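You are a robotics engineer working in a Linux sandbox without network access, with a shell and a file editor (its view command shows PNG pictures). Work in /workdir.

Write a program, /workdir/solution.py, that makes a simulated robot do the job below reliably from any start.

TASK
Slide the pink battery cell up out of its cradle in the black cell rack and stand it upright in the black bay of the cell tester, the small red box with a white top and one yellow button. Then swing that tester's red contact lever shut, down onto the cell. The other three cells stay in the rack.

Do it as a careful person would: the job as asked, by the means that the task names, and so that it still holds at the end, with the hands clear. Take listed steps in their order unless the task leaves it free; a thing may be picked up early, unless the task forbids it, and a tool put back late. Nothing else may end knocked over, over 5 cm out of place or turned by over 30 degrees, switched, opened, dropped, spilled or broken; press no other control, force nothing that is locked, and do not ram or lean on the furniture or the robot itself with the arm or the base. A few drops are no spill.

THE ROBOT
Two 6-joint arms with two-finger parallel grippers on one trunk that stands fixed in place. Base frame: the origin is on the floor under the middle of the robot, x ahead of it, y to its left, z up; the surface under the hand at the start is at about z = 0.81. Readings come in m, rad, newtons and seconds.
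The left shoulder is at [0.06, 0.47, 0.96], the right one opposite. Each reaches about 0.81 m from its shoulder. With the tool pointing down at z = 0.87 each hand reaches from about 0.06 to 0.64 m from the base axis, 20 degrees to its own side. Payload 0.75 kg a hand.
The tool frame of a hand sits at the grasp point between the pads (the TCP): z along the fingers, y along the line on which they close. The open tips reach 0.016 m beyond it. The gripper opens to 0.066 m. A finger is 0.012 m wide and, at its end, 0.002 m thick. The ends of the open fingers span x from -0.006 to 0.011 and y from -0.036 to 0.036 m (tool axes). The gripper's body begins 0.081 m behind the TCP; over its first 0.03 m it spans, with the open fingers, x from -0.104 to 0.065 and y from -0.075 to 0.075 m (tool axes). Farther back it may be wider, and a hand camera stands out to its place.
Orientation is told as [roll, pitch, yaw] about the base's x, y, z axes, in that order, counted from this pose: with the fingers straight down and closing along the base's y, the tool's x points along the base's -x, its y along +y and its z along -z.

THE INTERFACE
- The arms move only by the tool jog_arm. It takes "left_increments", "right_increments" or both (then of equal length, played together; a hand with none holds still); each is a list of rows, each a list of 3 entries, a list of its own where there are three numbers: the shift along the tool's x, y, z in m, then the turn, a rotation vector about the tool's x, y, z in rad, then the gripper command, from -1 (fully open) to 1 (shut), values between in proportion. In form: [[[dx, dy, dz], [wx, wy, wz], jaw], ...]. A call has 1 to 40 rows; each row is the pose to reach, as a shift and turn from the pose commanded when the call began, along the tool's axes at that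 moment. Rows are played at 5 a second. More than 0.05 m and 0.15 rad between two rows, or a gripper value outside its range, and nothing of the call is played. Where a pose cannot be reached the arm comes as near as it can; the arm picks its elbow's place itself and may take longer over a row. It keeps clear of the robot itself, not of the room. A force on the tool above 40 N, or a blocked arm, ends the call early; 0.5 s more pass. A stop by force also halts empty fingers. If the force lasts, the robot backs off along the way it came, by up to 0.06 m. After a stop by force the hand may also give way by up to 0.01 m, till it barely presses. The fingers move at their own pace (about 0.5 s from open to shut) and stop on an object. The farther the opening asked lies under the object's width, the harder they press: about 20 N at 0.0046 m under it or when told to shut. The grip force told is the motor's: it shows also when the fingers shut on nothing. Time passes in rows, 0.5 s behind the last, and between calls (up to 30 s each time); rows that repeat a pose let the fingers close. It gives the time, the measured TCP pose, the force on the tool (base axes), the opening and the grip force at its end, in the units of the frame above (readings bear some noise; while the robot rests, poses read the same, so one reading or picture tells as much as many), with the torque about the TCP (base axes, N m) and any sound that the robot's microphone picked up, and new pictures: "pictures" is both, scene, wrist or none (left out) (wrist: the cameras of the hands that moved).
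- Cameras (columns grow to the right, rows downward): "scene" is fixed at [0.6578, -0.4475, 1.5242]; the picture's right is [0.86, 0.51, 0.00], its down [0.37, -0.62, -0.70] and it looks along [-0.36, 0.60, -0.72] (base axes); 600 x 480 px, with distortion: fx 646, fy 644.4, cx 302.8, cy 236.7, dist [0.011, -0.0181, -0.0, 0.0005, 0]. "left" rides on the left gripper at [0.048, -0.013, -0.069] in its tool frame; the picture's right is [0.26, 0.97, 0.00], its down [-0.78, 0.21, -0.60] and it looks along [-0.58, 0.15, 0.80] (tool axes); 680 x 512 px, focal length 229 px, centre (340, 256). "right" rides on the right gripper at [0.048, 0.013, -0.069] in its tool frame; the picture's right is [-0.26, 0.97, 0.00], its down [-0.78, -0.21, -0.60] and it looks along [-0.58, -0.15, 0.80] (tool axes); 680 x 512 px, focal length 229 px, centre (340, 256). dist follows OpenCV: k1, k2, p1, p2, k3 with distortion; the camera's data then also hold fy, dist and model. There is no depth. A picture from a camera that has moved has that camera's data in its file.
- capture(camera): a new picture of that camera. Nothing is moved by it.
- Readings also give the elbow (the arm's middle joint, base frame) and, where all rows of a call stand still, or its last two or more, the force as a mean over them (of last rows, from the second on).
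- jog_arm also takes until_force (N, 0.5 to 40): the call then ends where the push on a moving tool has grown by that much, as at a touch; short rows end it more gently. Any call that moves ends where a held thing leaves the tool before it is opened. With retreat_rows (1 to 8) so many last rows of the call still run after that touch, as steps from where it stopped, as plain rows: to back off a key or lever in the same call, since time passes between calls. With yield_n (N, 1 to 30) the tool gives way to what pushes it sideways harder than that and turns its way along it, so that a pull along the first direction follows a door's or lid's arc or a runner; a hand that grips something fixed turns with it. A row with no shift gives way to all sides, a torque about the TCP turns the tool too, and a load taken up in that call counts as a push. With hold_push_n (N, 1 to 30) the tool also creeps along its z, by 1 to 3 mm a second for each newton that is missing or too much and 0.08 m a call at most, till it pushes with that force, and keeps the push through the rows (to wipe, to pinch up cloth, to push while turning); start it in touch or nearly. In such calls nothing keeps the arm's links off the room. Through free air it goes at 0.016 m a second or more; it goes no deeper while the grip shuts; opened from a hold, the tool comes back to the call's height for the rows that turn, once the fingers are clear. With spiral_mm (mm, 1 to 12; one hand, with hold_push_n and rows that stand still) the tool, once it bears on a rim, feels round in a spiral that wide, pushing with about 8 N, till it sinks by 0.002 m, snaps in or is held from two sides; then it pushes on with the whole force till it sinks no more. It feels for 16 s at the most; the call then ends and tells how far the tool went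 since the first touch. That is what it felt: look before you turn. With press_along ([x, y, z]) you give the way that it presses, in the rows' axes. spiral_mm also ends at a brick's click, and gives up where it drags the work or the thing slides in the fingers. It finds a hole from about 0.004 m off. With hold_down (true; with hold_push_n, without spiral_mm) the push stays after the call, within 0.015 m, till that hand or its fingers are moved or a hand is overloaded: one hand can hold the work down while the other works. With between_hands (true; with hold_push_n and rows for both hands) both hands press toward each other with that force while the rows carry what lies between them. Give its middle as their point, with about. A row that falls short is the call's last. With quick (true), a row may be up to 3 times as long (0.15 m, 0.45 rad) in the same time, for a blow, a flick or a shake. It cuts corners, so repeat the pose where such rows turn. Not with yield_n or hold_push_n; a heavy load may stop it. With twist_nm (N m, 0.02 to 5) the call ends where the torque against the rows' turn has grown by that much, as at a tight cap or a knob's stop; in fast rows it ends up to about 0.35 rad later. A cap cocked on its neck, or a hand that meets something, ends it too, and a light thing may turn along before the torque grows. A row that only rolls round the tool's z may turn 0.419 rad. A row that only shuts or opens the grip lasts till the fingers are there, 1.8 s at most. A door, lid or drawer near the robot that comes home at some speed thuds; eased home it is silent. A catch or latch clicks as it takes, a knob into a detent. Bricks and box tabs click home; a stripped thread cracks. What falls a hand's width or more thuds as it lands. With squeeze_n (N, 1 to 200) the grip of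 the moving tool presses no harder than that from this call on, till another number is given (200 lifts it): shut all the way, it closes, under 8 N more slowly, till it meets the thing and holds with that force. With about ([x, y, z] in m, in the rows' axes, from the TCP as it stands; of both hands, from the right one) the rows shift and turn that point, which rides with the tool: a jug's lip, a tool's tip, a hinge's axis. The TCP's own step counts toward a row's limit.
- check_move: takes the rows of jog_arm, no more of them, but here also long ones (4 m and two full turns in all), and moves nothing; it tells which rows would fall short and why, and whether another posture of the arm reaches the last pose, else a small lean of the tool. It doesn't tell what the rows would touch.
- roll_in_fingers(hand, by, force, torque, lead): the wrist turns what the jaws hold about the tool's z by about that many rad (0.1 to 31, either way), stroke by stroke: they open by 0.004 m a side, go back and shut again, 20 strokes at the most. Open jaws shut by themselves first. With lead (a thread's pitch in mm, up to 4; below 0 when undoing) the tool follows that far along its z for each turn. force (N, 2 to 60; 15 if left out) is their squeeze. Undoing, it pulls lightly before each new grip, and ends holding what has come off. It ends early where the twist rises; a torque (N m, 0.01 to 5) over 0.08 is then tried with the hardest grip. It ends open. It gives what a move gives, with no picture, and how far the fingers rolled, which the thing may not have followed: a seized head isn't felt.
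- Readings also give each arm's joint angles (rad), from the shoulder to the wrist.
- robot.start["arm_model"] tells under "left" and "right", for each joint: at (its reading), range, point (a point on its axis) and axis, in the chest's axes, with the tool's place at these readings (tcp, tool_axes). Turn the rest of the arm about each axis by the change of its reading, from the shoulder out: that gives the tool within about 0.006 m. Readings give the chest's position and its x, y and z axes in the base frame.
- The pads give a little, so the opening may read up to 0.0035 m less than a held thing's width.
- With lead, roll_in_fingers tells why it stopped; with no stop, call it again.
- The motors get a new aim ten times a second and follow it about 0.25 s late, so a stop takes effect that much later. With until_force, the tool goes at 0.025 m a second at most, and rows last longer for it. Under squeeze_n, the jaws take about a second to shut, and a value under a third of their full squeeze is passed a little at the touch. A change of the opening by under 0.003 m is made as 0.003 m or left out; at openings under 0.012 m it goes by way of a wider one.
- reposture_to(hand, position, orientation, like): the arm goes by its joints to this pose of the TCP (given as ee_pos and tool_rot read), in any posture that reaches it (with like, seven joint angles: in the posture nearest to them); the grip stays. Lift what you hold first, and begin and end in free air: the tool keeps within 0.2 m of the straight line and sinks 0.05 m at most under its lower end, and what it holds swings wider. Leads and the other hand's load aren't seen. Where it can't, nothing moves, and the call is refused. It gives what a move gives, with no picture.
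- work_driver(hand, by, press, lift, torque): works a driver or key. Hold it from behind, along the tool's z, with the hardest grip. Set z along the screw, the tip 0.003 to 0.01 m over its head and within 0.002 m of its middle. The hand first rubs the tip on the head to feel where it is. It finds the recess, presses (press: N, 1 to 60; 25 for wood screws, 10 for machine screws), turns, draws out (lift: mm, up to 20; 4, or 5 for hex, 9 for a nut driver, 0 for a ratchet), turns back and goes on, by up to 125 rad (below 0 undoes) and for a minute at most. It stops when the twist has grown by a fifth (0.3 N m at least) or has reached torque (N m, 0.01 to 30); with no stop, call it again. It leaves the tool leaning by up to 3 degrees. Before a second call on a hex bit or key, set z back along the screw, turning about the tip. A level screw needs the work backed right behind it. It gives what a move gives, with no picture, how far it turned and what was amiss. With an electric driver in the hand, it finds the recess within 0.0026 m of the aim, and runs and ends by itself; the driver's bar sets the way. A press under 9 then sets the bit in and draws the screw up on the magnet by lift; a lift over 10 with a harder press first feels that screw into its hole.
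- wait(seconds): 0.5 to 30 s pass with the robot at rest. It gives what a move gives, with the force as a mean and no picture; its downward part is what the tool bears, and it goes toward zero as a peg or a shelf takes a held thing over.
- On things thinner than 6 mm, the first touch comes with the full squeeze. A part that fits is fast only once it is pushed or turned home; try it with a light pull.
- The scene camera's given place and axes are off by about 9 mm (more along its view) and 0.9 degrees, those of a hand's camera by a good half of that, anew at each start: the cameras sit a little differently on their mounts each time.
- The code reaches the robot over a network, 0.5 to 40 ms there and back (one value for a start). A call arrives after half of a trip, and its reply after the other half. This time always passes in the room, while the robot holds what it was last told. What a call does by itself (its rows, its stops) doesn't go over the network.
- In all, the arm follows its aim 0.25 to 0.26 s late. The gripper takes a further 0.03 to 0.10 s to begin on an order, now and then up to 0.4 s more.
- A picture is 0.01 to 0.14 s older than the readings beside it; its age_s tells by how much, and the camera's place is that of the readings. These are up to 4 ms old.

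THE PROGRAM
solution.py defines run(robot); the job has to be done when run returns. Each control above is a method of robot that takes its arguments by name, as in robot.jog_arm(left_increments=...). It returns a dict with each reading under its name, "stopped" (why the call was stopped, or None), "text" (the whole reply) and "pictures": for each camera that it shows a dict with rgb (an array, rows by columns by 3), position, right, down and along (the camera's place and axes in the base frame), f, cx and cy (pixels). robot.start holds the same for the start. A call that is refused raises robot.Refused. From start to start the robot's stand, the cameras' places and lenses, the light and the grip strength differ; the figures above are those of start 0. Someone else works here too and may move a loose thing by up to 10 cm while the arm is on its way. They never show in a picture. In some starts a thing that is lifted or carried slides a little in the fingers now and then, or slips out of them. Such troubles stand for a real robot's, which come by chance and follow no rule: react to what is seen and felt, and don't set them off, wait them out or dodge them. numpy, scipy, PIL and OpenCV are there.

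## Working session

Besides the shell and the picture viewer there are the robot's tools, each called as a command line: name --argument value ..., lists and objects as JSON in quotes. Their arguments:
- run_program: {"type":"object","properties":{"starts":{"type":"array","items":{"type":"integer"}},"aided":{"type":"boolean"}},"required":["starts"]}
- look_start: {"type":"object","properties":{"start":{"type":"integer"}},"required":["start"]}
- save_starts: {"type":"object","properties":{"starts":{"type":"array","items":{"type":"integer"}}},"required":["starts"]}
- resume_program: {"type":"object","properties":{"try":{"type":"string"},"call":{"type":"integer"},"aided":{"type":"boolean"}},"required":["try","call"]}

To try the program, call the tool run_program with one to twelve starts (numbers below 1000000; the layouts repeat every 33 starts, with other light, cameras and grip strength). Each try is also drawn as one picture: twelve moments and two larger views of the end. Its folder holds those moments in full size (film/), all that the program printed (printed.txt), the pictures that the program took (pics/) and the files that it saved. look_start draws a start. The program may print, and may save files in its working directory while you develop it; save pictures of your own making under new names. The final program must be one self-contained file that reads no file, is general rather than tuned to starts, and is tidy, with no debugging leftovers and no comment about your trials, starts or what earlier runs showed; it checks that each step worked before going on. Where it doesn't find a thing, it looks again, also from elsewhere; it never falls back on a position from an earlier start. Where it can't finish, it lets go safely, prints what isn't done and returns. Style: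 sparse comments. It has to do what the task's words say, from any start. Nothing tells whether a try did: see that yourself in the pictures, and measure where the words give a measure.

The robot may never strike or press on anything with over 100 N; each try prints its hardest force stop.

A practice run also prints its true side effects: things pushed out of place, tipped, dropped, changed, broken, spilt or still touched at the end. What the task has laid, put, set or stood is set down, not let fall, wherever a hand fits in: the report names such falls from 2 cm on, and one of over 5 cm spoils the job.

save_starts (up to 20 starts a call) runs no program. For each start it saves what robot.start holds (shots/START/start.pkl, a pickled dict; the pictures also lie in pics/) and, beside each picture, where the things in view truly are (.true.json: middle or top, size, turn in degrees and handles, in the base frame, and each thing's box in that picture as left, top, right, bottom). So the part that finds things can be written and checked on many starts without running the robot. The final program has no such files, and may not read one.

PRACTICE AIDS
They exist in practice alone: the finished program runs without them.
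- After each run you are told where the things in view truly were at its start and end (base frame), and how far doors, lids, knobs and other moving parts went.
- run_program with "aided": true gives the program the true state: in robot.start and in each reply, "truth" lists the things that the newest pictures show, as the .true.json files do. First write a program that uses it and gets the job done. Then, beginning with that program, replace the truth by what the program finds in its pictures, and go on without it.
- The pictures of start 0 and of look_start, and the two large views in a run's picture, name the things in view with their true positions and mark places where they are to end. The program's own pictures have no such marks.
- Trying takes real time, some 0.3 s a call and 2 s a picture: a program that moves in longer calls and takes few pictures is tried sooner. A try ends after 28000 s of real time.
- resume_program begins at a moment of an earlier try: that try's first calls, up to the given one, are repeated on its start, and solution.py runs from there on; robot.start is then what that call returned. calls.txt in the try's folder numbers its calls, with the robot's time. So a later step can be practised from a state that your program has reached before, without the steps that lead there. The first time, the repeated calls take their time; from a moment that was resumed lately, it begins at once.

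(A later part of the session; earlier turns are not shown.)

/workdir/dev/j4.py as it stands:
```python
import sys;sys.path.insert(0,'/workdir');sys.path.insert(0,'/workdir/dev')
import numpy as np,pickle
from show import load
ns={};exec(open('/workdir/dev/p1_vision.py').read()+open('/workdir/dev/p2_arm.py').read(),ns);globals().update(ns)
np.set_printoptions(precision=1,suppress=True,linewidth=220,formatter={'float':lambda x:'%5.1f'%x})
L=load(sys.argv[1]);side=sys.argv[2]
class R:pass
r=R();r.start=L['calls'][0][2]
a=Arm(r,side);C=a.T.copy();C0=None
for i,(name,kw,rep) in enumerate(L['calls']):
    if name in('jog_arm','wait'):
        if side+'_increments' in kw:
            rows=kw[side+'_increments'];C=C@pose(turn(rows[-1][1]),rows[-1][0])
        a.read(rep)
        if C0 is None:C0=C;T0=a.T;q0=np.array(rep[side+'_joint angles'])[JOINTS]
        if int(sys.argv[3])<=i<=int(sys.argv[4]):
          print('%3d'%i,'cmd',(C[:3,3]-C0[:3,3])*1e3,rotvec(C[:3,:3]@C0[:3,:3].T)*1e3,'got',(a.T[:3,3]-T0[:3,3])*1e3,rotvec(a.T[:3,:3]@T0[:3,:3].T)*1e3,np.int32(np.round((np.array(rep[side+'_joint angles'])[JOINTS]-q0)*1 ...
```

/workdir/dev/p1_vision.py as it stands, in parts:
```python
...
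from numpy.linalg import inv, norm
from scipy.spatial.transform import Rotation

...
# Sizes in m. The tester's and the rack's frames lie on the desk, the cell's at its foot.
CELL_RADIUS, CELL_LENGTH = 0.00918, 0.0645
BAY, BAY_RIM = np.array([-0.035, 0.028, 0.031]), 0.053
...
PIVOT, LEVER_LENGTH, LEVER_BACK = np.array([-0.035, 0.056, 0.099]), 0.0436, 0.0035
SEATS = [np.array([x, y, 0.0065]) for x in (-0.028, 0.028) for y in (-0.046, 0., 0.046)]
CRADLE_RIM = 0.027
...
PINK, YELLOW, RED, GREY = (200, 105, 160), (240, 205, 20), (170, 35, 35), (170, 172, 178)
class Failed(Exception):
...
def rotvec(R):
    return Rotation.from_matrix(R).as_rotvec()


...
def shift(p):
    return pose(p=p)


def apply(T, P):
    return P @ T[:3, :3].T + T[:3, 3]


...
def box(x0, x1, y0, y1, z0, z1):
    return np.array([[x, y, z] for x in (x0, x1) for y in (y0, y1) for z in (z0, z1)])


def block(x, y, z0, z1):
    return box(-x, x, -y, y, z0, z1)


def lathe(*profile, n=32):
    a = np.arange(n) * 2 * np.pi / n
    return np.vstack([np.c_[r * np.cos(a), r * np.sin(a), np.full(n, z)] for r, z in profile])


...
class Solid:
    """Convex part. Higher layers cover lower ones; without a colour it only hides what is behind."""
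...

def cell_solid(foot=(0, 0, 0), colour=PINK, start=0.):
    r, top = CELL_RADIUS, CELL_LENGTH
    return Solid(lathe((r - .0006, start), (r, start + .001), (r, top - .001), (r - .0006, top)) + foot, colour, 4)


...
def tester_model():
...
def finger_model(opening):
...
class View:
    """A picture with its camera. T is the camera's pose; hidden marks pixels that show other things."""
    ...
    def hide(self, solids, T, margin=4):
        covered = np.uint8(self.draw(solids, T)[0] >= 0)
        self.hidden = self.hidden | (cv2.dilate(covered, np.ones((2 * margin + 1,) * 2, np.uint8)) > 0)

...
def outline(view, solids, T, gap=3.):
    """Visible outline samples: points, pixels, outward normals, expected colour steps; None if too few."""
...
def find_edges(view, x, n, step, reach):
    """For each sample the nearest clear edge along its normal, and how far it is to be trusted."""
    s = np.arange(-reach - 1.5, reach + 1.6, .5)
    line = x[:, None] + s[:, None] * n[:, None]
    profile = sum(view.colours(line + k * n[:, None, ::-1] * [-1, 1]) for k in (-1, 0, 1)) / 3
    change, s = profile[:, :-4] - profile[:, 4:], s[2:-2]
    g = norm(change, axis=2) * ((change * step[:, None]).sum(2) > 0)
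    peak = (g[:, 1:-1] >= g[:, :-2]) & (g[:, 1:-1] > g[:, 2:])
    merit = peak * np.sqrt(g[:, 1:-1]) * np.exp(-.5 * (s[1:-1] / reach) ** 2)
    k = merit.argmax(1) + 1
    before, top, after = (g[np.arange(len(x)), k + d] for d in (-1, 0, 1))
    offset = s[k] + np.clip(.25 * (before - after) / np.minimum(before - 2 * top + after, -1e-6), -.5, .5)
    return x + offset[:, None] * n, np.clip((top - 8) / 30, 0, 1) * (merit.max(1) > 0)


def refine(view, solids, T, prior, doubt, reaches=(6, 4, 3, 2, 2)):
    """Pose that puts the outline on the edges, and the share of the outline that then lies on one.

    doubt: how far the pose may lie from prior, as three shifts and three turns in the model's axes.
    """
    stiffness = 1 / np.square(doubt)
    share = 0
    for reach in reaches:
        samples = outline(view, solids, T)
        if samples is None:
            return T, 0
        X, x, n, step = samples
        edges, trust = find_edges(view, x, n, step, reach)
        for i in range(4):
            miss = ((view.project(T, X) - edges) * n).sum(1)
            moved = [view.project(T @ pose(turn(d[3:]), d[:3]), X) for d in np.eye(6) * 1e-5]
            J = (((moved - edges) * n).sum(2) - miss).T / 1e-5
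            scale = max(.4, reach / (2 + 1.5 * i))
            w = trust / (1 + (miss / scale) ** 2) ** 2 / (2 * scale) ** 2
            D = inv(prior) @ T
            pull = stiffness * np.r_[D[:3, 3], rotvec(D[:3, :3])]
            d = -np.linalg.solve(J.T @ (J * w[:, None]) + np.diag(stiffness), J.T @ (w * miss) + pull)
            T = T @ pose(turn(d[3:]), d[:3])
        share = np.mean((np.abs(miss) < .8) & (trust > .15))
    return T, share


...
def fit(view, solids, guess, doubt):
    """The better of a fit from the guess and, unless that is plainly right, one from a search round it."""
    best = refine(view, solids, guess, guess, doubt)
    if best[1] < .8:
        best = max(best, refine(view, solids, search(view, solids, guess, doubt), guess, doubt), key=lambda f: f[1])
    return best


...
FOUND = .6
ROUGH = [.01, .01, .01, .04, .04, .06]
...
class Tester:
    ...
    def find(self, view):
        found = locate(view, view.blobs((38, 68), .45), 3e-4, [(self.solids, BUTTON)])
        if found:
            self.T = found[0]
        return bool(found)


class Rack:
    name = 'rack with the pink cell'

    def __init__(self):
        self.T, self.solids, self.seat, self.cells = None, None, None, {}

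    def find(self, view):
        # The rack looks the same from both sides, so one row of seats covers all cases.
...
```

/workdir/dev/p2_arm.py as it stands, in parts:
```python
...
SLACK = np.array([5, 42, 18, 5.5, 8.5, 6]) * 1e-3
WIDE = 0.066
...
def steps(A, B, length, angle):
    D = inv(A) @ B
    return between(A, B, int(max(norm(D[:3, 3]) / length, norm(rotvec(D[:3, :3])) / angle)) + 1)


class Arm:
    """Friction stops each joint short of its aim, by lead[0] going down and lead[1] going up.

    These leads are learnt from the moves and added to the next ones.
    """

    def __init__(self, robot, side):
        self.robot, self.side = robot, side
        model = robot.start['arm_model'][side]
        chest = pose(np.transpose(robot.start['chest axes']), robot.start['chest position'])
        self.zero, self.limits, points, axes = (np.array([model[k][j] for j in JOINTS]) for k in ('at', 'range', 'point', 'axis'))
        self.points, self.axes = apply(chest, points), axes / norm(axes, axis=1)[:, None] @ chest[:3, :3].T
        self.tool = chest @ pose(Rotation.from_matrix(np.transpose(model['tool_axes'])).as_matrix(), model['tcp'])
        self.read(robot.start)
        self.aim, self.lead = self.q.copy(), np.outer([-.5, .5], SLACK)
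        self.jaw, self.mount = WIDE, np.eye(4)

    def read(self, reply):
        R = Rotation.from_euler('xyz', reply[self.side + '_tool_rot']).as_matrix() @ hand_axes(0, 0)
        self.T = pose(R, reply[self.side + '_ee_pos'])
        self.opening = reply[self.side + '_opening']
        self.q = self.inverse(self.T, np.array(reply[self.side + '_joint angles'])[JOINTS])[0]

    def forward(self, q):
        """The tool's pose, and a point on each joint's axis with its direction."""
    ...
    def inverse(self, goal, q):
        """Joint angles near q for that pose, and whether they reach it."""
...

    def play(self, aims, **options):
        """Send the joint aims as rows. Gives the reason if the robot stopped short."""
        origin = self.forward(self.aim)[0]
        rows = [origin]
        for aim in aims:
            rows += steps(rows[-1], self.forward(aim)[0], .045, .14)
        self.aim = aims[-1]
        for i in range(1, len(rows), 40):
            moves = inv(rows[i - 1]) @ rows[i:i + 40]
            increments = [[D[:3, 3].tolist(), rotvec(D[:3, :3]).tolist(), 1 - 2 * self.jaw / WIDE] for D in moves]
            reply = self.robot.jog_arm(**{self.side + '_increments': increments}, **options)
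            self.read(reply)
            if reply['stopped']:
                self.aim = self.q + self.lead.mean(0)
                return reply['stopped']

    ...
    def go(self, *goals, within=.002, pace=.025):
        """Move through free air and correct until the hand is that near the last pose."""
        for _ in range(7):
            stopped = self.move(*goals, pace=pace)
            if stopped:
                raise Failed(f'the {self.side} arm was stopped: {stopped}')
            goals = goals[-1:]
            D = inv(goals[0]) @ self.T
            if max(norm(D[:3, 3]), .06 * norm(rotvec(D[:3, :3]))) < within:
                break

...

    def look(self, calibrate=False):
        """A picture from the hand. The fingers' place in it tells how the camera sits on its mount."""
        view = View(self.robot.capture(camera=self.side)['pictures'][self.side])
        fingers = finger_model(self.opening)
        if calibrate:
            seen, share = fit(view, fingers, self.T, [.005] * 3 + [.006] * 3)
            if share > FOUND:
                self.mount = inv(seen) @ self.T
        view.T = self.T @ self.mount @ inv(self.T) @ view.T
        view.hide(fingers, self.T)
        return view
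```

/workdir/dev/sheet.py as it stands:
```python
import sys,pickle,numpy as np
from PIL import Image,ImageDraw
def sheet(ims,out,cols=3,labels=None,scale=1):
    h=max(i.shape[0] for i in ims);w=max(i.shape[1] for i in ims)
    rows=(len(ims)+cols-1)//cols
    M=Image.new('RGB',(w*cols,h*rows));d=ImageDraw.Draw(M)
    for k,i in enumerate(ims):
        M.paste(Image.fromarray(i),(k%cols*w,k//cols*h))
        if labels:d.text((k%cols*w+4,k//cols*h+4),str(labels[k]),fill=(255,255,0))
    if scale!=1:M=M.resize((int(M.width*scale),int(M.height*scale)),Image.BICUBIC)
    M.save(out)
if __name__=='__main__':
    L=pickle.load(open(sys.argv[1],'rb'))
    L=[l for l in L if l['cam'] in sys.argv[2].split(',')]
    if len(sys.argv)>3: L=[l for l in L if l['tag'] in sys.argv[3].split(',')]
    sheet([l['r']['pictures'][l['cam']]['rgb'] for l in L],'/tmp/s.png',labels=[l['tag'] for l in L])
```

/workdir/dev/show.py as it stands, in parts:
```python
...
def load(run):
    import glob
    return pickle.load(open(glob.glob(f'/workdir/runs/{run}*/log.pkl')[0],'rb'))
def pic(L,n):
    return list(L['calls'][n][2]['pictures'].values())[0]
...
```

```bash
cd /workdir && python3 dev/j4.py 007_start1 left 2 124 | sed 's/\[//g;s/\]//g;s/  */ /g' | cut -d' ' -f1-23
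```

```text
 2 cmd -0.0 -20.0 -0.1 0.0 0.0 0.0 got 2.1 -19.2 -1.5 -1.2 2.1 -3.6 16 63 -112 40 26 -52 22.2
 3 cmd -0.0 -20.2 -0.1 0.0 0.0 0.0 got 2.8 -20.2 -1.4 -3.2 2.3 -2.1 16 68 -122 44 29 -56 22.0
 4 cmd -0.0 -20.5 -0.1 0.0 0.0 0.0 got 2.8 -20.3 -1.4 -3.2 2.3 -2.1 16 70 -122 44 29 -56 23.0
 5 cmd -0.0 -20.7 -0.1 0.0 0.0 0.0 got 2.8 -20.3 -1.4 -3.2 2.3 -2.1 16 70 -122 44 29 -56 22.5
 6 cmd -0.0 -21.0 -0.1 0.0 0.0 0.0 got 2.8 -20.3 -1.4 -3.2 2.3 -2.1 16 70 -122 44 29 -56 22.7
 7 cmd -0.0 -21.2 -0.1 0.0 0.0 0.0 got 2.8 -20.3 -1.4 -3.2 2.3 -2.1 16 70 -122 44 29 -56 22.7
 8 cmd -0.0 -21.5 -0.1 0.0 0.0 0.0 got 3.3 -21.2 -1.6 -3.2 2.3 -2.1 16 73 -127 46 31 -59 21.7
 9 cmd -0.0 -21.7 -0.1 0.0 0.0 0.0 got 2.8 -21.4 -1.6 -2.2 2.2 -2.4 16 73 -129 47 33 -59 22.2
 10 cmd -0.0 -22.0 -0.1 0.0 0.0 0.0 got 2.8 -21.4 -1.6 -2.2 2.2 -2.4 16 73 -129 47 33 -59 22.9
 11 cmd -0.0 -22.2 -0.1 0.0 0.0 0.0 got 2.8 -21.4 -1.6 -2.2 2.2 -2.4 16 73 -129 47 33 -59 21.8
 12 cmd -0.0 -22.5 -0.1 0.0 0.0 0.0 got 2.8 -21.4 -1.6 -2.2 2.2 -2.4 16 73 -129 47 33 -59 22.3
 13 cmd -0.0 -22.7 -0.1 0.0 0.0 0.0 got 3.1 -22.7 -1.6 -2.2 2.2 -0.4 18 77 -138 51 36 -64 23.0
 14 cmd -0.0 -23.0 -0.1 0.0 0.0 0.0 got 3.1 -22.7 -1.6 -2.2 2.2 -0.4 18 77 -138 51 36 -64 22.5
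 15 cmd -0.0 -23.2 -0.1 0.0 0.0 0.0 got 3.1 -22.7 -1.6 -2.2 2.2 -0.4 18 77 -138 51 36 -64 22.2
 16 cmd -0.0 -23.5 -0.1 0.0 0.0 0.0 got 3.1 -22.7 -1.6 -2.2 2.2 -0.4 18 77 -138 51 36 -64 23.5
 17 cmd -0.0 -23.7 -0.1 0.0 0.0 0.0 got 3.1 -22.7 -1.6 -2.2 2.2 -0.4 18 77 -138 51 36 -64 22.7
 18 cmd -0.0 -24.0 -0.1 0.0 0.0 0.0 got 3.1 -22.7 -1.6 -2.2 2.2 -0.4 18 77 -138 51 36 -64 23.0
 19 cmd -0.0 -24.2 -0.1 0.0 0.0 0.0 got 2.7 -23.1 -1.8 -2.2 2.2 -2.4 18 77 -138 51 36 -64 20.6
 20 cmd -0.0 -24.5 -0.1 0.0 0.0 0.0 got 2.7 -23.1 -1.8 -2.2 2.2 -2.4 18 77 -138 51 36 -64 21.2
 21 cmd -0.0 -24.7 -0.1 0.0 0.0 0.0 got 3.0 -23.6 -1.9 -3.2 2.3 -2.1 18 82 -143 51 36 -64 22.5
 22 cmd -0.0 -25.0 -0.1 0.0 0.0 0.0 got 2.7 -23.7 -1.7 -2.2 2.2 -0.4 19 82 -145 51 38 -66 23.2
 23 cmd -0.0 -25.2 -0.1 0.0 0.0 0.0 got 2.7 -23.7 -1.7 -2.2 2.2 -0.4 19 82 -145 51 38 -66 22.4
 24 cmd -0.0 -25.5 -0.1 0.0 0.0 0.0 got 2.7 -23.7 -1.7 -2.2 2.2 -0.4 19 82 -145 51 38 -66 23.6
 25 cmd -0.0 -25.7 -0.1 0.0 0.0 0.0 got 2.7 -23.7 -1.7 -2.2 2.2 -0.4 19 82 -145 51 38 -66 22.7
 26 cmd -0.0 -26.0 -0.1 0.0 0.0 0.0 got 2.0 -24.9 -1.9 -2.2 2.2 -2.4 21 84 -148 51 40 -66 23.4
 27 cmd 0.1 -25.9 -20.1 0.0 0.0 0.0 got 3.0 -25.7 -15.0 -11.8 -3.0 4.9 21 106 -141 23 31 -15 -5.3
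 28 cmd 0.1 -25.9 -20.3 0.0 0.0 0.0 got 3.3 -26.3 -15.9 -10.4 -3.1 6.6 21 108 -141 21 29 -15 -3.8
 29 cmd 0.1 -25.9 -20.6 0.0 0.0 0.0 got 3.3 -26.3 -15.9 -10.4 -3.1 6.6 21 108 -141 21 29 -15 -3.9
 30 cmd 0.1 -25.9 -20.8 0.0 0.0 0.0 got 3.3 -26.4 -16.3 -10.8 -3.1 5.7 21 108 -139 19 28 -12 -5.8
 31 cmd 0.1 -25.9 -21.1 0.0 0.0 0.0 got 3.3 -26.4 -16.3 -10.8 -3.1 5.7 21 108 -139 19 28 -12 -6.0
 32 cmd 0.1 -25.9 -21.3 0.0 0.0 0.0 got 2.9 -26.1 -18.6 -8.3 -1.3 5.1 21 112 -139 19 28 -12 3.6
 33 cmd 0.1 -25.9 -21.6 0.0 0.0 0.0 got 2.9 -26.1 -18.6 -8.3 -1.3 5.1 21 112 -139 19 28 -12 3.4
 34 cmd 0.1 -25.9 -21.8 0.0 0.0 0.0 got 2.9 -26.1 -18.7 -8.3 -1.3 3.1 21 112 -139 19 28 -12 1.6
 35 cmd 0.1 -25.9 -22.1 0.0 0.0 0.0 got 2.9 -26.1 -18.7 -8.3 -1.3 3.1 21 112 -139 19 28 -12 1.5
 36 cmd 0.1 -25.9 -22.3 0.0 0.0 0.0 got 2.9 -26.1 -18.7 -8.3 -1.3 3.1 21 112 -139 19 28 -12 2.7
 37 cmd 0.1 -25.9 -22.6 0.0 0.0 0.0 got 2.9 -26.1 -18.7 -8.3 -1.3 3.1 21 112 -139 19 28 -12 2.1
 38 cmd 0.1 -25.9 -22.8 0.0 0.0 0.0 got 3.1 -26.2 -19.7 -7.3 -1.4 4.8 21 113 -139 19 28 -12 1.2
 39 cmd 0.1 -25.9 -23.1 0.0 0.0 0.0 got 3.1 -26.2 -19.7 -7.3 -1.4 4.8 21 113 -139 19 28 -10 1.1
 40 cmd 0.1 -25.9 -23.3 0.0 0.0 0.0 got 3.1 -26.2 -19.7 -7.3 -1.4 4.8 21 113 -139 19 28 -10 0.3
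 41 cmd 0.1 -25.9 -23.6 0.0 0.0 0.0 got 3.1 -26.2 -19.7 -7.3 -1.4 4.8 21 113 -139 19 28 -10 1.2
 42 cmd 0.1 -25.9 -23.8 0.0 0.0 0.0 got 3.2 -26.5 -20.6 -7.3 -1.4 4.8 21 115 -139 18 26 -8 1.6
 43 cmd 0.1 -25.9 -24.1 0.0 0.0 0.0 got 3.2 -26.5 -20.6 -7.3 -1.4 4.8 21 115 -139 18 26 -8 0.8
 44 cmd 0.1 -25.9 -24.3 0.0 0.0 0.0 got 3.2 -26.5 -20.6 -7.3 -1.4 4.8 21 115 -139 18 26 -8 1.5
 45 cmd 0.1 -25.9 -24.6 0.0 0.0 0.0 got 3.2 -26.5 -20.6 -7.3 -1.4 4.8 21 115 -139 18 26 -8 1.3
 46 cmd 0.1 -25.9 -24.8 0.0 0.0 0.0 got 3.2 -26.5 -20.6 -7.3 -1.4 4.8 21 115 -139 18 26 -8 1.3
 47 cmd 0.1 -25.8 -25.1 0.0 0.0 0.0 got 3.3 -26.5 -21.3 -8.3 -1.3 3.1 21 117 -139 16 26 -7 0.5
 48 cmd 0.1 -25.8 -25.3 0.0 0.0 0.0 got 3.3 -26.5 -21.3 -8.3 -1.3 3.1 21 117 -139 16 26 -7 0.0
 49 cmd 0.1 -25.8 -25.6 0.0 0.0 0.0 got 2.9 -26.1 -23.0 -9.2 -0.2 3.3 21 117 -134 11 22 2 -7.3
 50 cmd 0.1 -25.8 -25.8 0.0 0.0 0.0 got 2.9 -26.1 -23.1 -9.2 -0.2 3.3 21 117 -132 11 22 2 -7.5
 51 cmd 0.1 -25.8 -26.1 0.0 0.0 0.0 got 2.9 -26.1 -23.1 -9.2 -0.2 3.3 21 117 -132 11 22 2 -7.2
 52 cmd 0.1 -25.8 -26.1 1.8 -0.1 -1.0 got 3.6 -26.4 -22.0 -6.4 -7.4 1.5 21 117 -132 4 22 2 -2.0
 53 cmd 0.1 -25.8 -26.1 3.5 -0.3 -1.9 got 3.6 -26.4 -22.0 -6.4 -7.4 0.5 21 117 -132 4 22 2 -3.7
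 54 cmd 0.1 -25.8 -26.1 5.3 -0.4 -2.9 got 3.6 -26.4 -22.0 -3.2 -8.7 -0.4 21 117 -132 4 22 -1 -2.4
 55 cmd 0.1 -25.8 -26.1 7.0 -0.6 -3.8 got 3.6 -26.4 -22.0 -3.2 -8.7 -0.4 21 117 -132 4 22 -1 -2.6
 56 cmd 0.1 -25.8 -26.1 8.8 -0.7 -4.8 got 3.6 -26.4 -22.0 -3.2 -8.7 -0.4 21 117 -132 4 22 -1 -1.9
 57 cmd 0.1 -25.8 -26.1 10.5 -0.9 -5.7 got 3.6 -26.4 -22.0 1.0 -9.1 -1.5 21 117 -132 4 22 -5 -2.2
 58 cmd 0.1 -25.8 -26.1 12.3 -1.0 -6.7 got 3.6 -26.4 -22.0 1.0 -9.1 -1.5 21 117 -132 4 22 -5 -2.2
 59 cmd 0.1 -25.8 -26.1 14.0 -1.2 -7.6 got 3.6 -26.4 -22.0 5.0 -7.6 -4.5 21 117 -132 4 22 -10 -2.3
 60 cmd 0.1 -25.8 -26.1 15.8 -1.3 -8.6 got 3.6 -26.4 -22.0 5.0 -7.6 -4.5 21 117 -132 4 22 -10 -2.3
 61 cmd 0.1 -25.8 -26.1 17.5 -1.5 -9.6 got 3.6 -26.4 -22.0 9.7 -8.1 -6.7 21 117 -132 4 22 -15 -2.0
 62 cmd 0.1 -25.8 -26.1 19.3 -1.6 -10.5 got 3.6 -26.4 -22.0 9.7 -8.1 -6.7 21 117 -132 4 22 -15 -1.8
 63 cmd 0.1 -25.8 -26.1 21.0 -1.8 -11.5 got 3.6 -26.4 -22.0 12.5 -8.5 -10.4 21 117 -132 4 22 -19 -2.7
 64 cmd 0.1 -25.8 -26.1 22.8 -1.9 -12.4 got 3.6 -26.4 -22.0 12.5 -8.5 -10.4 21 117 -132 4 22 -19 -2.5
 65 cmd 0.1 -25.8 -26.1 24.5 -2.1 -13.4 got 3.6 -26.4 -22.0 12.5 -8.5 -10.4 21 117 -132 4 22 -19 -1.4
 66 cmd 0.1 -25.8 -26.1 26.3 -2.2 -14.3 got 3.6 -26.4 -22.0 13.9 -8.7 -10.8 21 117 -132 4 22 -21 -3.8
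 67 cmd 0.1 -25.8 -26.1 28.0 -2.4 -15.3 got 3.6 -26.4 -22.0 13.9 -8.7 -10.8 21 117 -132 4 22 -21 -2.6
 68 cmd 0.1 -25.8 -26.1 29.8 -2.5 -16.2 got 3.6 -26.4 -22.0 13.9 -8.7 -10.8 21 117 -132 4 22 -21 -4.3
 69 cmd 0.1 -25.8 -26.1 31.5 -2.7 -17.2 got 3.5 -26.4 -22.2 23.2 -10.1 -16.2 23 117 -132 4 22 -31 5.4
 70 cmd 0.1 -25.8 -26.1 33.3 -2.8 -18.2 got 3.5 -26.4 -22.2 23.2 -10.1 -16.2 23 117 -132 4 22 -31 5.3
 71 cmd 0.1 -25.8 -26.1 35.0 -3.0 -19.1 got 3.5 -26.4 -22.2 23.2 -10.1 -16.2 23 117 -132 4 22 -31 4.9
 72 cmd 0.1 -25.8 -26.1 36.8 -3.1 -20.1 got 3.5 -26.4 -22.2 23.2 -10.1 -16.2 23 117 -132 4 22 -31 4.8
 73 cmd 0.1 -25.8 -26.1 38.5 -3.3 -21.0 got 3.5 -26.4 -22.2 23.2 -10.1 -16.2 23 117 -132 4 22 -31 5.4
 74 cmd 0.1 -25.8 -26.1 40.3 -3.4 -22.0 got 3.5 -26.4 -22.2 27.0 -10.7 -17.1 23 117 -132 4 22 -35 -2.8
 75 cmd 0.1 -25.8 -26.1 42.0 -3.6 -22.9 got 3.5 -26.4 -22.2 31.5 -9.4 -18.3 23 117 -132 4 22 -40 -2.0
 76 cmd 0.1 -25.8 -26.1 43.8 -3.7 -23.9 got 3.5 -26.4 -22.2 31.5 -9.4 -18.3 23 117 -132 4 22 -40 -2.0
 77 cmd 0.1 -25.8 -26.1 45.5 -3.9 -24.8 got 3.1 -26.0 -23.3 35.1 -8.0 -21.1 23 117 -131 4 21 -42 -7.1
 78 cmd 0.1 -25.8 -26.1 47.3 -4.0 -25.8 got 3.1 -26.0 -23.3 35.1 -8.0 -21.1 23 117 -131 4 21 -42 -6.9
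 79 cmd 0.1 -25.8 -26.1 49.0 -4.1 -26.8 got 3.0 -25.9 -23.6 42.8 -8.5 -26.1 23 117 -131 5 21 -52 8.0
 80 cmd 0.1 -25.8 -26.1 50.8 -4.3 -27.7 got 2.9 -25.9 -23.7 43.9 -7.7 -26.4 23 117 -131 5 21 -54 6.8
 81 cmd 0.1 -25.8 -26.1 52.5 -4.4 -28.7 got 2.9 -25.9 -23.7 43.9 -7.7 -26.4 23 117 -131 5 21 -54 5.8
 82 cmd 0.1 -25.8 -26.1 52.7 -2.5 -28.6 got 2.9 -25.9 -23.7 43.9 -7.7 -26.4 23 117 -131 5 21 -54 7.6
 83 cmd 0.1 -25.8 -26.1 52.9 -0.5 -28.5 got 2.9 -25.9 -23.7 43.9 -7.7 -26.4 23 117 -131 5 21 -54 7.1
 84 cmd 0.1 -25.8 -26.1 53.1 1.5 -28.5 got 2.9 -26.0 -23.7 43.9 -7.7 -26.4 23 117 -131 5 21 -54 -2.9
 85 cmd 0.1 -25.8 -26.1 53.3 3.5 -28.4 got 2.3 -25.7 -25.6 51.2 -1.1 -28.0 23 119 -131 14 22 -64 13.6
 86 cmd 0.1 -25.8 -26.1 53.6 5.5 -28.3 got 2.0 -25.7 -26.1 50.2 1.2 -27.7 23 119 -131 18 22 -66 10.1
 87 cmd 0.1 -25.8 -26.1 53.8 7.5 -28.2 got 2.0 -25.7 -26.1 50.2 1.2 -27.7 23 119 -131 18 22 -66 10.8
 88 cmd 0.1 -25.8 -26.1 54.0 9.5 -28.2 got 2.0 -25.7 -26.1 50.2 1.2 -27.7 23 119 -131 18 22 -66 10.0
 89 cmd 0.1 -25.8 -26.1 54.2 11.5 -28.1 got 1.4 -25.7 -27.5 56.1 10.1 -31.0 23 119 -131 30 22 -80 16.6
 90 cmd 0.1 -25.8 -26.1 54.4 13.5 -28.0 got 1.4 -25.7 -27.5 56.1 10.1 -31.0 23 119 -131 30 22 -80 16.2
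 91 cmd 0.1 -25.8 -26.1 54.6 15.4 -28.0 got 1.4 -25.7 -27.5 56.1 10.1 -31.0 23 119 -131 30 22 -80 17.9
 92 cmd 0.1 -25.8 -26.1 54.8 17.4 -27.9 got 1.4 -25.7 -27.5 56.1 10.1 -31.0 23 119 -131 30 22 -80 15.2
 93 cmd 0.1 -25.8 -26.1 55.0 19.4 -27.8 got 1.0 -26.6 -26.7 57.4 13.8 -34.2 23 119 -136 39 22 -92 22.3
 94 cmd 0.1 -25.8 -26.1 55.2 21.4 -27.8 got 0.9 -27.1 -26.6 58.0 18.8 -34.2 23 119 -139 49 22 -103 22.6
 95 cmd 0.1 -25.8 -26.1 55.4 23.4 -27.7 got 0.9 -27.0 -26.9 58.0 18.7 -36.2 23 119 -139 49 22 -103 21.7
 96 cmd 0.1 -25.8 -26.1 55.6 25.4 -27.6 got 0.9 -27.0 -26.9 58.0 18.7 -36.2 23 119 -139 49 22 -103 21.9
 97 cmd 0.1 -25.8 -26.1 55.8 27.4 -27.5 got 0.9 -27.0 -26.9 58.0 18.7 -36.2 23 119 -139 49 22 -103 21.4
 98 cmd 0.1 -25.8 -26.1 56.0 29.4 -27.5 got -0.3 -27.0 -28.0 55.2 30.7 -32.2 23 119 -143 65 26 -108 20.7
 99 cmd 0.1 -25.8 -26.1 56.2 31.3 -27.4 got -0.3 -27.0 -28.1 55.2 30.7 -32.2 23 119 -143 65 26 -108 21.4
100 cmd 0.1 -25.8 -26.1 56.4 33.3 -27.3 got 0.0 -27.8 -26.3 53.0 30.1 -32.6 23 119 -148 68 26 -113 22.4 -0.22,
101 cmd 0.1 -25.8 -26.1 56.6 35.3 -27.3 got 0.0 -27.8 -26.3 53.0 30.1 -32.6 23 119 -148 68 26 -113 23.3 -0.17,
102 cmd 0.1 -25.8 -26.1 56.8 37.3 -27.2 got 0.0 -27.8 -26.3 53.0 30.1 -32.6 23 119 -148 68 26 -113 22.6 -0.18,
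103 cmd 0.1 -25.8 -26.1 57.1 39.3 -27.1 got 0.0 -27.8 -26.3 53.0 30.1 -32.6 23 119 -148 68 26 -113 21.6 -0.16,
104 cmd 0.1 -25.8 -26.1 57.3 41.3 -27.1 got 0.1 -26.7 -27.8 58.4 38.1 -34.8 19 119 -148 80 26 -127 16.4 0.01,
105 cmd 0.1 -25.8 -26.1 57.5 43.3 -27.0 got 0.1 -26.7 -27.8 58.8 40.1 -34.8 19 119 -148 80 26 -127 16.1 0.04,
106 cmd 0.1 -25.8 -26.1 57.7 45.3 -26.9 got 0.1 -26.7 -27.8 58.8 40.1 -34.8 19 119 -148 80 26 -127 16.2 0.03,
107 cmd 0.1 -25.8 -26.1 57.9 47.3 -26.8 got 0.1 -26.7 -27.8 58.8 40.1 -34.8 19 119 -148 80 26 -127 16.2 0.02,
108 cmd 0.1 -25.8 -26.1 58.1 49.2 -26.8 got 0.2 -26.7 -27.1 62.7 46.5 -30.7 19 120 -160 98 36 -146 23.1 -0.2,
109 cmd 0.1 -25.8 -26.1 58.3 51.2 -26.7 got 0.1 -26.7 -27.1 61.6 46.8 -30.4 19 122 -162 100 38 -146 22.9 -0.23,
110 cmd 0.1 -25.8 -26.1 58.5 53.2 -26.6 got 0.2 -26.7 -27.1 61.6 46.8 -30.4 19 122 -162 100 38 -146 23.0 -0.2,
111 cmd 0.1 -25.8 -26.1 58.7 55.2 -26.6 got 0.5 -26.6 -27.1 61.1 47.0 -27.3 19 122 -162 100 36 -146 4.4 0.32,
112 cmd 0.1 -25.8 -26.1 58.7 55.2 -26.6 got 0.5 -26.6 -27.1 60.1 47.1 -29.0 19 122 -162 100 36 -145 3.7 0.3,
113 cmd 0.1 -25.8 -26.1 58.7 55.2 -26.6 got 0.5 -26.6 -27.1 60.1 47.1 -29.0 19 122 -162 100 36 -145 3.4 0.33,
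114 cmd 0.1 -25.8 -26.1 58.7 55.2 -26.6 got 0.5 -26.6 -27.1 60.1 47.1 -29.0 19 122 -162 100 36 -145 3.1 0.31,
115 cmd 0.1 -25.8 -26.1 58.7 55.2 -26.6 got 0.5 -26.6 -27.1 60.1 47.1 -29.0 19 122 -162 100 36 -145 3.9 0.32,
116 cmd 0.1 -25.8 -26.1 58.7 55.2 -26.6 got 0.5 -26.6 -27.1 60.1 47.1 -29.0 19 122 -162 100 36 -145 3.4 0.33,
117 cmd 0.1 -25.8 -26.1 58.7 55.2 -26.6 got 0.5 -26.6 -27.1 60.1 47.1 -29.0 19 122 -162 100 36 -145 4.2 0.32,
118 cmd 0.1 -25.8 -26.1 58.7 55.2 -26.6 got 0.5 -26.6 -27.1 60.1 47.1 -29.0 19 122 -162 100 36 -145 3.3 0.33,
119 cmd 0.1 -25.8 -26.1 58.7 55.2 -26.6 got 0.5 -26.6 -27.1 60.1 47.1 -29.0 19 122 -162 100 36 -145 4.3 0.32,
120 cmd 0.1 -25.8 -26.1 58.7 55.2 -26.6 got 0.5 -26.6 -27.1 60.1 47.1 -29.0 19 122 -162 100 36 -145 2.8 0.34,
121 cmd 0.1 -25.8 -26.1 58.7 55.2 -26.6 got 0.5 -26.6 -27.1 60.1 47.1 -29.0 19 122 -162 100 36 -145 3.2 0.31,
122 cmd 0.1 -25.8 -26.1 58.7 55.2 -26.6 got 0.5 -26.6 -27.1 60.1 47.1 -29.0 19 122 -162 100 36 -145 4.2 0.31,
123 cmd 0.1 -25.8 -26.1 58.7 55.2 -26.6 got 0.6 -26.6 -27.1 60.1 47.1 -29.0 19 122 -162 100 36 -145 3.8 0.31,
```

```bash
cd /workdir && cat > dev/h1.py <<'E'
import sys;sys.path.insert(0,'/workdir');sys.path.insert(0,'/workdir/dev')
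import numpy as np,pickle
from show import load,pic
ns={};exec(open('/workdir/dev/p1_vision.py').read()+open('/workdir/dev/p2_arm.py').read(),ns);globals().update(ns)
np.set_printoptions(precision=2,suppress=True,linewidth=220)
L=load('005_start1');side='left'
class R:
    def capture(s,camera):return L['calls'][s.n][2]
r=R();r.start=L['calls'][0][2]
a=Arm(r,side);N={n['view']['n']:n for n in L['notes']}
ims=[]
for i,(name,kw,rep) in enumerate(L['calls']):
    if name=='jog_arm':a.read(rep)
    if name=='capture' and side in rep['pictures']:
        r.n=i;v=a.look(calibrate=i==1)
        if i==1:print(a.mount[:3,3]*1e3)
        if i==22:
            held=inv(a.T)@N[22]['T']@shift(SEATS[1]);print('from rack',held[:3,3]*1e3,held[:3,2])
        if i>=28:
            T,sh=fit(v,[cell_solid()],a.T@held,[.004,.002,.008,.03,.12,1e-3]);D=inv(a.T@held)@T
            print(i,'%.2f'%sh,D[:3,3]*1e3,np.degrees(rotvec(D[:3,:3])),len(outline(v,[cell_solid()],T)[0]),end=' ')
            if i in N:
                v.hide([cell_solid()],T);T2,sh=fit(v,tester_model(),N[i]['T'],ROUGH);D=inv(T2@shift(BAY))@T
                print('| in bay frame %.2f'%sh,D[:3,3]*1e3,np.degrees(rotvec(D[:3,:3])),len(outline(v,tester_model(),T2)[0]),[t['centre'] for t in rep['truth'] if t['name']=='battery cell' and t['centre'][2]>.86],end='')
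            print()
            if i in(30,53):
                v=a.look();im=cv2.resize(np.uint8(v.rgb),None,fx=3,fy=3,interpolation=cv2.INTER_CUBIC)
                for x in outline(v,[cell_solid()],T)[1]:cv2.circle(im,tuple(int(c) for c in np.round((x+.5)*3-.5)),1,(0,255,0),-1)
                ims.append(im[220:960,800:1300])
cv2.imwrite('/tmp/s.png',np.hstack(ims)[...,::-1])
E
python3 dev/h1.py
```

```text
[3.09 2.27 4.9 ]
from rack [44.62 -1.   26.83] [-0.88  0.01 -0.47]
28 0.86 [0.47 0.89 1.14] [-0.08  4.43 -0.  ] 106 
30 0.85 [0.87 0.54 0.72] [-0.36  3.34 -0.  ] 106 
32 0.76 [0.64 0.54 0.34] [-0.81  2.53  0.  ] 107 | in bay frame 0.94 [-51.35  -2.96  46.36] [-1.72  2.14 -1.43] 400 [[0.483, 0.026, 0.919]]
36 0.71 [0.5  0.55 0.39] [-0.56  2.13 -0.  ] 106 | in bay frame 0.91 [-31.44   4.06  28.48] [-0.5   2.26 -0.48] 460 [[0.503, 0.032, 0.901]]
44 0.79 [0.89 0.81 0.98] [-0.57  4.15 -0.  ] 110 | in bay frame 0.89 [-1.63  2.39 27.07] [-0.43  4.42 -0.37] 457 [[0.533, 0.031, 0.9]]
53 0.81 [0.82 0.77 0.94] [-0.17  3.97 -0.  ] 105 | in bay frame 0.90 [ 0.39 -1.99 27.63] [-1.12  3.67 -0.72] 459 [[0.535, 0.027, 0.9]]
```

View /tmp/s.png

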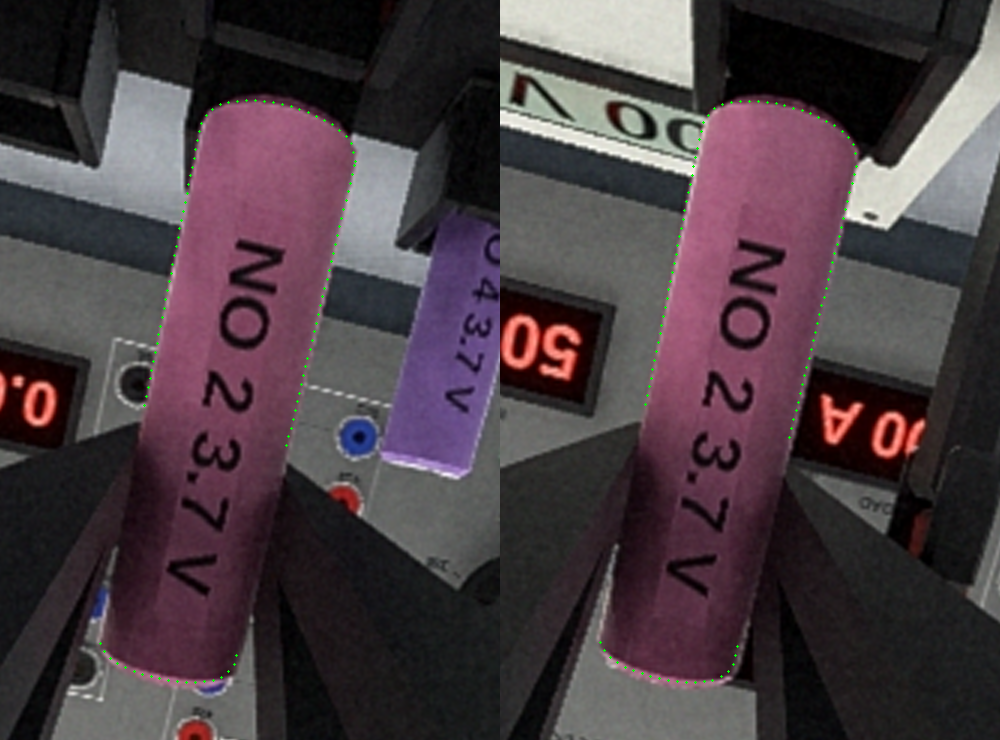

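```bash
cd /workdir && python3 - <<'E'
import sys;sys.path.insert(0,'dev')
from show import *
L=load('005_start1');rows=[]
for n in (30,44):
    im=pic(L,n)['rgb']
    g=lambda x:np.uint8(255*(x/255.)**.6)
    rows.append(np.hstack([cv2.resize(g(im[y:y+36,x:x+70]),None,fx=8,fy=8,interpolation=cv2.INTER_CUBIC) for x,y in((324,98),(290,274))]))
cv2.imwrite('/tmp/s.png',np.vstack(rows)[...,::-1])
E
```

```text
(no output)
```

View /tmp/s.png

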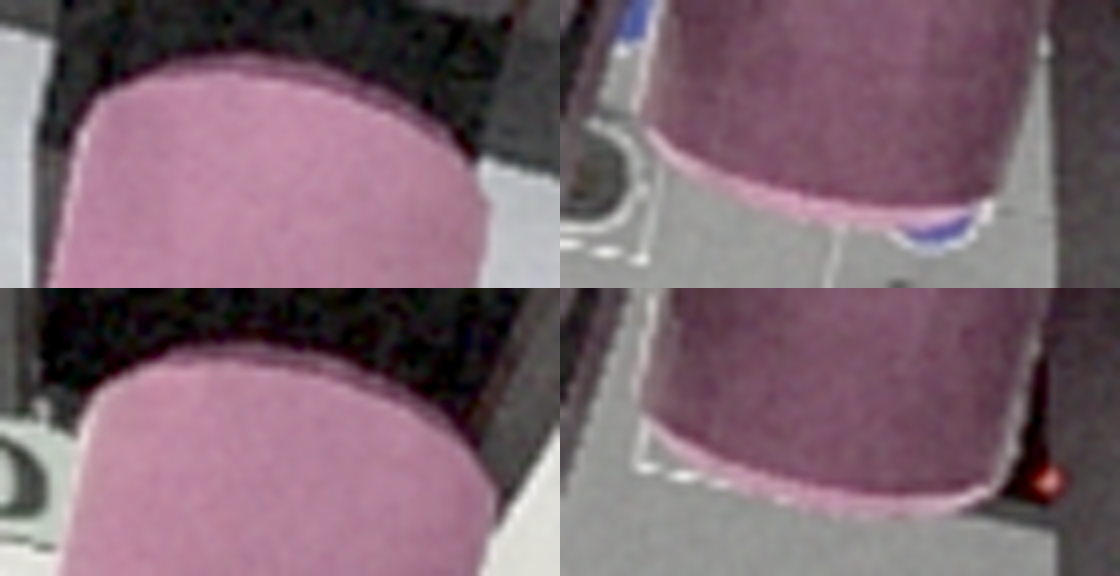

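```bash
cd /workdir && cat > dev/h2.py <<'E'
import sys;sys.path.insert(0,'/workdir');sys.path.insert(0,'/workdir/dev')
import numpy as np,pickle
from show import load,pic
src=open('/workdir/dev/p1_vision.py').read().replace("((change * step[:, None]).sum(2) > 0)","((change * step[:, None]).sum(2) > -THR*norm(change,axis=2)*norm(step,axis=1)[:,None])")
ns={};exec(src+open('/workdir/dev/p2_arm.py').read(),ns);globals().update(ns)
np.set_printoptions(precision=2,suppress=True,linewidth=220)
L=load('005_start1');side='left'
class R:
    def capture(s,camera):return L['calls'][s.n][2]
r=R();r.start=L['calls'][0][2]
N={n['view']['n']:n for n in L['notes']}
for thr in (0,.4):
 for c in (.001,.0012,.0014):
  ns['THR']=thr
  a=Arm(r,side);B=[Solid(lathe((CELL_RADIUS,c),(CELL_RADIUS,CELL_LENGTH-c)),PINK,4)];out=[]
  for i,(name,kw,rep) in enumerate(L['calls']):
    if name=='jog_arm':a.read(rep)
    if name=='capture' and side in rep['pictures']:
        r.n=i;v=a.look(calibrate=i==1)
        if i==22:
            held=inv(a.T)@N[22]['T']@shift(SEATS[1])
        if i>=28:
            T,sh=fit(v,B,a.T@held,[.004,.002,.008,.03,.12,1e-3]);D=inv(a.T@held)@T
            out.append(np.r_[sh,D[:3,3]*1e3,np.degrees(rotvec(D[:3,:3]))[:2]])
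  print(thr,c,np.mean(out,0),np.std(out,0))
E
python3 dev/h2.py
```

```text
0 0.001 [ 0.84  0.68  0.69  0.53 -0.61  0.2 ] [0.02 0.32 0.12 0.25 0.28 1.15]
0 0.0012 [ 0.86  0.66  0.71  0.49 -0.59 -0.77] [0.02 0.28 0.11 0.27 0.21 1.49]
0 0.0014 [ 0.83  0.59  0.75  0.48 -0.52 -1.71] [0.05 0.28 0.14 0.26 0.13 1.49]
0.4 0.001 [ 0.84  0.66  0.7   0.39 -0.52  1.11] [0.04 0.72 0.13 0.21 0.27 0.98]
0.4 0.0012 [ 0.85  0.66  0.71  0.34 -0.55  0.17] [0.03 0.48 0.12 0.23 0.26 0.77]
0.4 0.0014 [ 0.87  0.54  0.72  0.33 -0.56 -0.61] [0.03 0.25 0.11 0.25 0.19 1.13]
```

```bash
cd /workdir && python3 - <<'E'
s=open('dev/p1_vision.py').read()
s=s.replace("from scipy.spatial.transform import Rotation","from scipy.spatial import ConvexHull\nfrom scipy.spatial.transform import Rotation")
s=s.replace("CELL_RADIUS, CELL_LENGTH = 0.00918, 0.0645","CELL_RADIUS, CELL_LENGTH, BEVEL = 0.00918, 0.0645, 0.0012")
s=s.replace('''def cell_solid(foot=(0, 0, 0), colour=PINK, start=0.):
    r, top = CELL_RADIUS, CELL_LENGTH
    return Solid(lathe((r - .0006, start), (r, start + .001), (r, top - .001), (r - .0006, top)) + foot, colour, 4)
''','''def cell_solid(foot=(0, 0, 0), colour=PINK, start=BEVEL):
    return Solid(lathe((CELL_RADIUS, start), (CELL_RADIUS, CELL_LENGTH - BEVEL)) + foot, colour, 4)
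''')
s=s.replace('''    g = norm(change, axis=2) * ((change * step[:, None]).sum(2) > 0)
''','''    g = norm(change, axis=2)
    g *= (change * step[:, None]).sum(2) > -.3 * g * norm(step, axis=1)[:, None]
''')
s=s.replace("share = np.mean((np.abs(miss) < .8) & (trust > .15))","share = np.sum((np.abs(miss) < .8) & (trust > .15)) / max(len(miss), 70)")
s=s.replace('''        return bool(found)

''','''        return bool(found)

    def obstacles(self):
        post = [box(-.0085, .0085, -.005, .005, z, z) + PIVOT for z in np.arange(-.008, .008, .004)]
        lever = [box(-.005, .005, -.0034, .0075, z, z) + PIVOT for z in np.arange(0, .046, .004)]
        foot = [box(-.0052, .0052, -.0034, .0034, z, z) + PIVOT for z in np.arange(-.07, 0, .005)]
        top = [[x, y, .04] for x in np.linspace(-.07, .07, 8) for y in np.linspace(-.06, .06, 7)]
        return apply(self.T, np.vstack(post + lever + foot + [top]))

''')
s+='''
    def obstacles(self):
        cell = lathe(*((CELL_RADIUS, z) for z in np.linspace(.02, CELL_LENGTH, 8)), n=12)
        cradles = [block(.014, .014, CRADLE_RIM, CRADLE_RIM) + s * [1, 1, 0] for s in SEATS]
        return apply(self.T, np.vstack([cell + SEATS[s] for s in self.cells if s != self.seat] + cradles))
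'''
open('dev/p1_vision.py','w').write(s)

s=open('dev/p2_arm.py').read()
s=s.replace('''    """Friction stops each joint short of its aim, by lead[0] going down and lead[1] going up.

    These leads are learnt from the moves and added to the next ones.
    """
''','''    """Each joint stops short of its aim by its sag and half its slack, so moves aim that much beyond."""
''')
s=s.replace("self.aim, self.lead = self.q.copy(), np.outer([-.5, .5], SLACK)","self.aim, self.sag = self.T, np.zeros(6)")
a=s.index("    def play(");b=s.index("    def go(")
s=s[:a]+'''    def play(self, aims):
        """Send the poses as rows. Gives the reason if the robot stopped short."""
        rows = [self.aim]
        for aim in aims:
            rows += steps(rows[-1], aim, .045, .14)
        for i in range(1, len(rows), 40):
            increments = [[D[:3, 3].tolist(), rotvec(D[:3, :3]).tolist(), 1 - 2 * self.jaw / WIDE]
                          for D in inv(rows[i - 1]) @ rows[i:i + 40]]
            reply = self.robot.jog_arm(**{self.side + '_increments': increments})
            self.read(reply)
            if reply['stopped']:
                self.aim = self.forward(self.q + self.sag)[0]
                return reply['stopped']
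        self.aim = aims[-1]

    def move(self, *goals, pace=.025, free=True):
        """Go through the poses in straight lines, pace m a row. Unless free, the hand may be touching something."""
        path, start = [self.q], self.T
        for goal in goals:
            for T in steps(start, goal, pace, 4 * pace):
                q, reached = self.inverse(T, path[-1])
                if not reached:
                    raise Failed(f'the {self.side} arm cannot reach {np.round(goal[:3, 3], 3)}')
                path.append(q)
            start = goal
        path = np.array(path)
        resting = np.clip(self.inverse(self.aim, self.q)[0] - self.q - self.sag, -.3 * SLACK, .3 * SLACK)
        leads = self.sag + np.where(np.ptp(path, axis=0) > 1e-3, np.sign(np.diff(path, axis=0)) * SLACK / 2, resting)
        stopped = self.play([self.forward(q)[0] for q in (path[0] + leads[0], *(path[1:] + leads), path[-1] + leads[-1])])
        if free and not stopped:
            self.sag += .5 * (path[-1] - self.q) * (np.abs(path[-1] - path[0]) > .004)
        return stopped

    def nudge(self, offset):
        """Shift the aim without turning it, which keeps the wrist steady."""
        return self.play([shift(offset) @ self.aim])

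'''+s[b:]
s=s.replace('''        for _ in range(7):
            stopped''','''        for _ in range(4):
            stopped''')
s=s.replace('''    def look(self, calibrate=False):
        """A picture from the hand. The fingers' place in it tells how the camera sits on its mount."""
        view = View(self.robot.capture(camera=self.side)['pictures'][self.side])
        fingers = finger_model(self.opening)
        if calibrate:
            seen, share = fit(view, fingers, self.T, [.005] * 3 + [.006] * 3)
            if share > FOUND:
                self.mount = inv(seen) @ self.T
        view.T = self.T @ self.mount @ inv(self.T) @ view.T
''','''    def look(self):
        """A picture from the hand. The open fingers' place in it tells how the camera sits on its mount."""
        view = View(self.robot.capture(camera=self.side)['pictures'][self.side])
        fingers = finger_model(self.opening)
        if self.mount is None and self.opening > .03:
            seen, share = fit(view, fingers, self.T, [.005] * 3 + [.006] * 3)
            if share > FOUND:
                self.mount = inv(seen) @ view.T
        if self.mount is not None:
            view.T = self.T @ self.mount
''')
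s=s.replace("self.jaw, self.mount = WIDE, np.eye(4)","self.jaw, self.mount = WIDE, None")
s=s.replace("self.robot, self.side = robot, side\n","self.robot, self.side, self.outward = robot, side, 1 if side == 'left' else -1\n")
s+='''
    def strain(self, T):
        """0 in an easy posture, 1 where the elbow or the wrist is nearly straight or the shoulder near its stop."""
        q, reached = self.inverse(T, np.array([.8 * self.outward, .6, 1.5, -1.3 * self.outward, .9, 1.7 * self.outward]))
        return norm(np.maximum([(1.35 - q[2]) / .5, (.7 - q[4]) / .35, (q[1] - .9) / .25], 0)) if reached else np.inf
'''
open('dev/p2_arm.py','w').write(s)
E
python3 - <<'E'
import pickle
s=pickle.load(open('/workdir/shots/0/start.pkl','rb'))
print(s['arm_model']['right']['axis'],s['arm_model']['right']['at'])
L=pickle.load(open('/workdir/runs/004_start1/log.pkl','rb'))
for l in L:
    if l['tag']=='t':print(l['cam'],l['last'][l['cam']+'_joint angles'],l['last'][l['cam']+'_force'])
E
```

```text
[[0.0, 0.0, 1.0], [-0.6408, 0.7677, 0.0], [0.0, 0.0, 0.0], [-0.6408, 0.7677, 0.0], [0.7677, 0.6407, -0.0097], [-0.6407, 0.7678, 0.0032], [-0.0104, -0.0045, -0.9999]] [0.69551, 0.08063, 0.0, 1.49976, 0.00314, 1.57202, 0.69307]
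right [0.977, 0.457, 0.0, 1.243, -0.382, 0.932, 0.688] [-12.1, -18.7, -5.9]
right [0.967, 0.532, 0.0, 1.347, -0.754, 0.599, 1.014] [2.4, 5.8, 6.0]
right [1.089, 0.756, 0.0, 1.178, -1.189, 0.84, 1.6] [-10.4, -21.8, 1.6]
right [1.086, 0.808, 0.0, 1.215, -1.386, 0.819, 1.791] [1.5, 6.1, 4.6]
left [0.908, 0.297, 0.0, 1.489, -0.36, 0.827, 0.634] [-12.0, 13.9, -4.2]
left [0.895, 0.387, 0.0, 1.588, -0.824, 0.482, 1.066] [1.6, -4.4, 5.7]
left [1.037, 0.595, 0.0, 1.475, -1.321, 0.754, 1.761] [-8.3, 16.4, 2.1]
left [1.028, 0.656, 0.0, 1.508, -1.553, 0.756, 1.995] [1.5, -4.1, 4.7]
```

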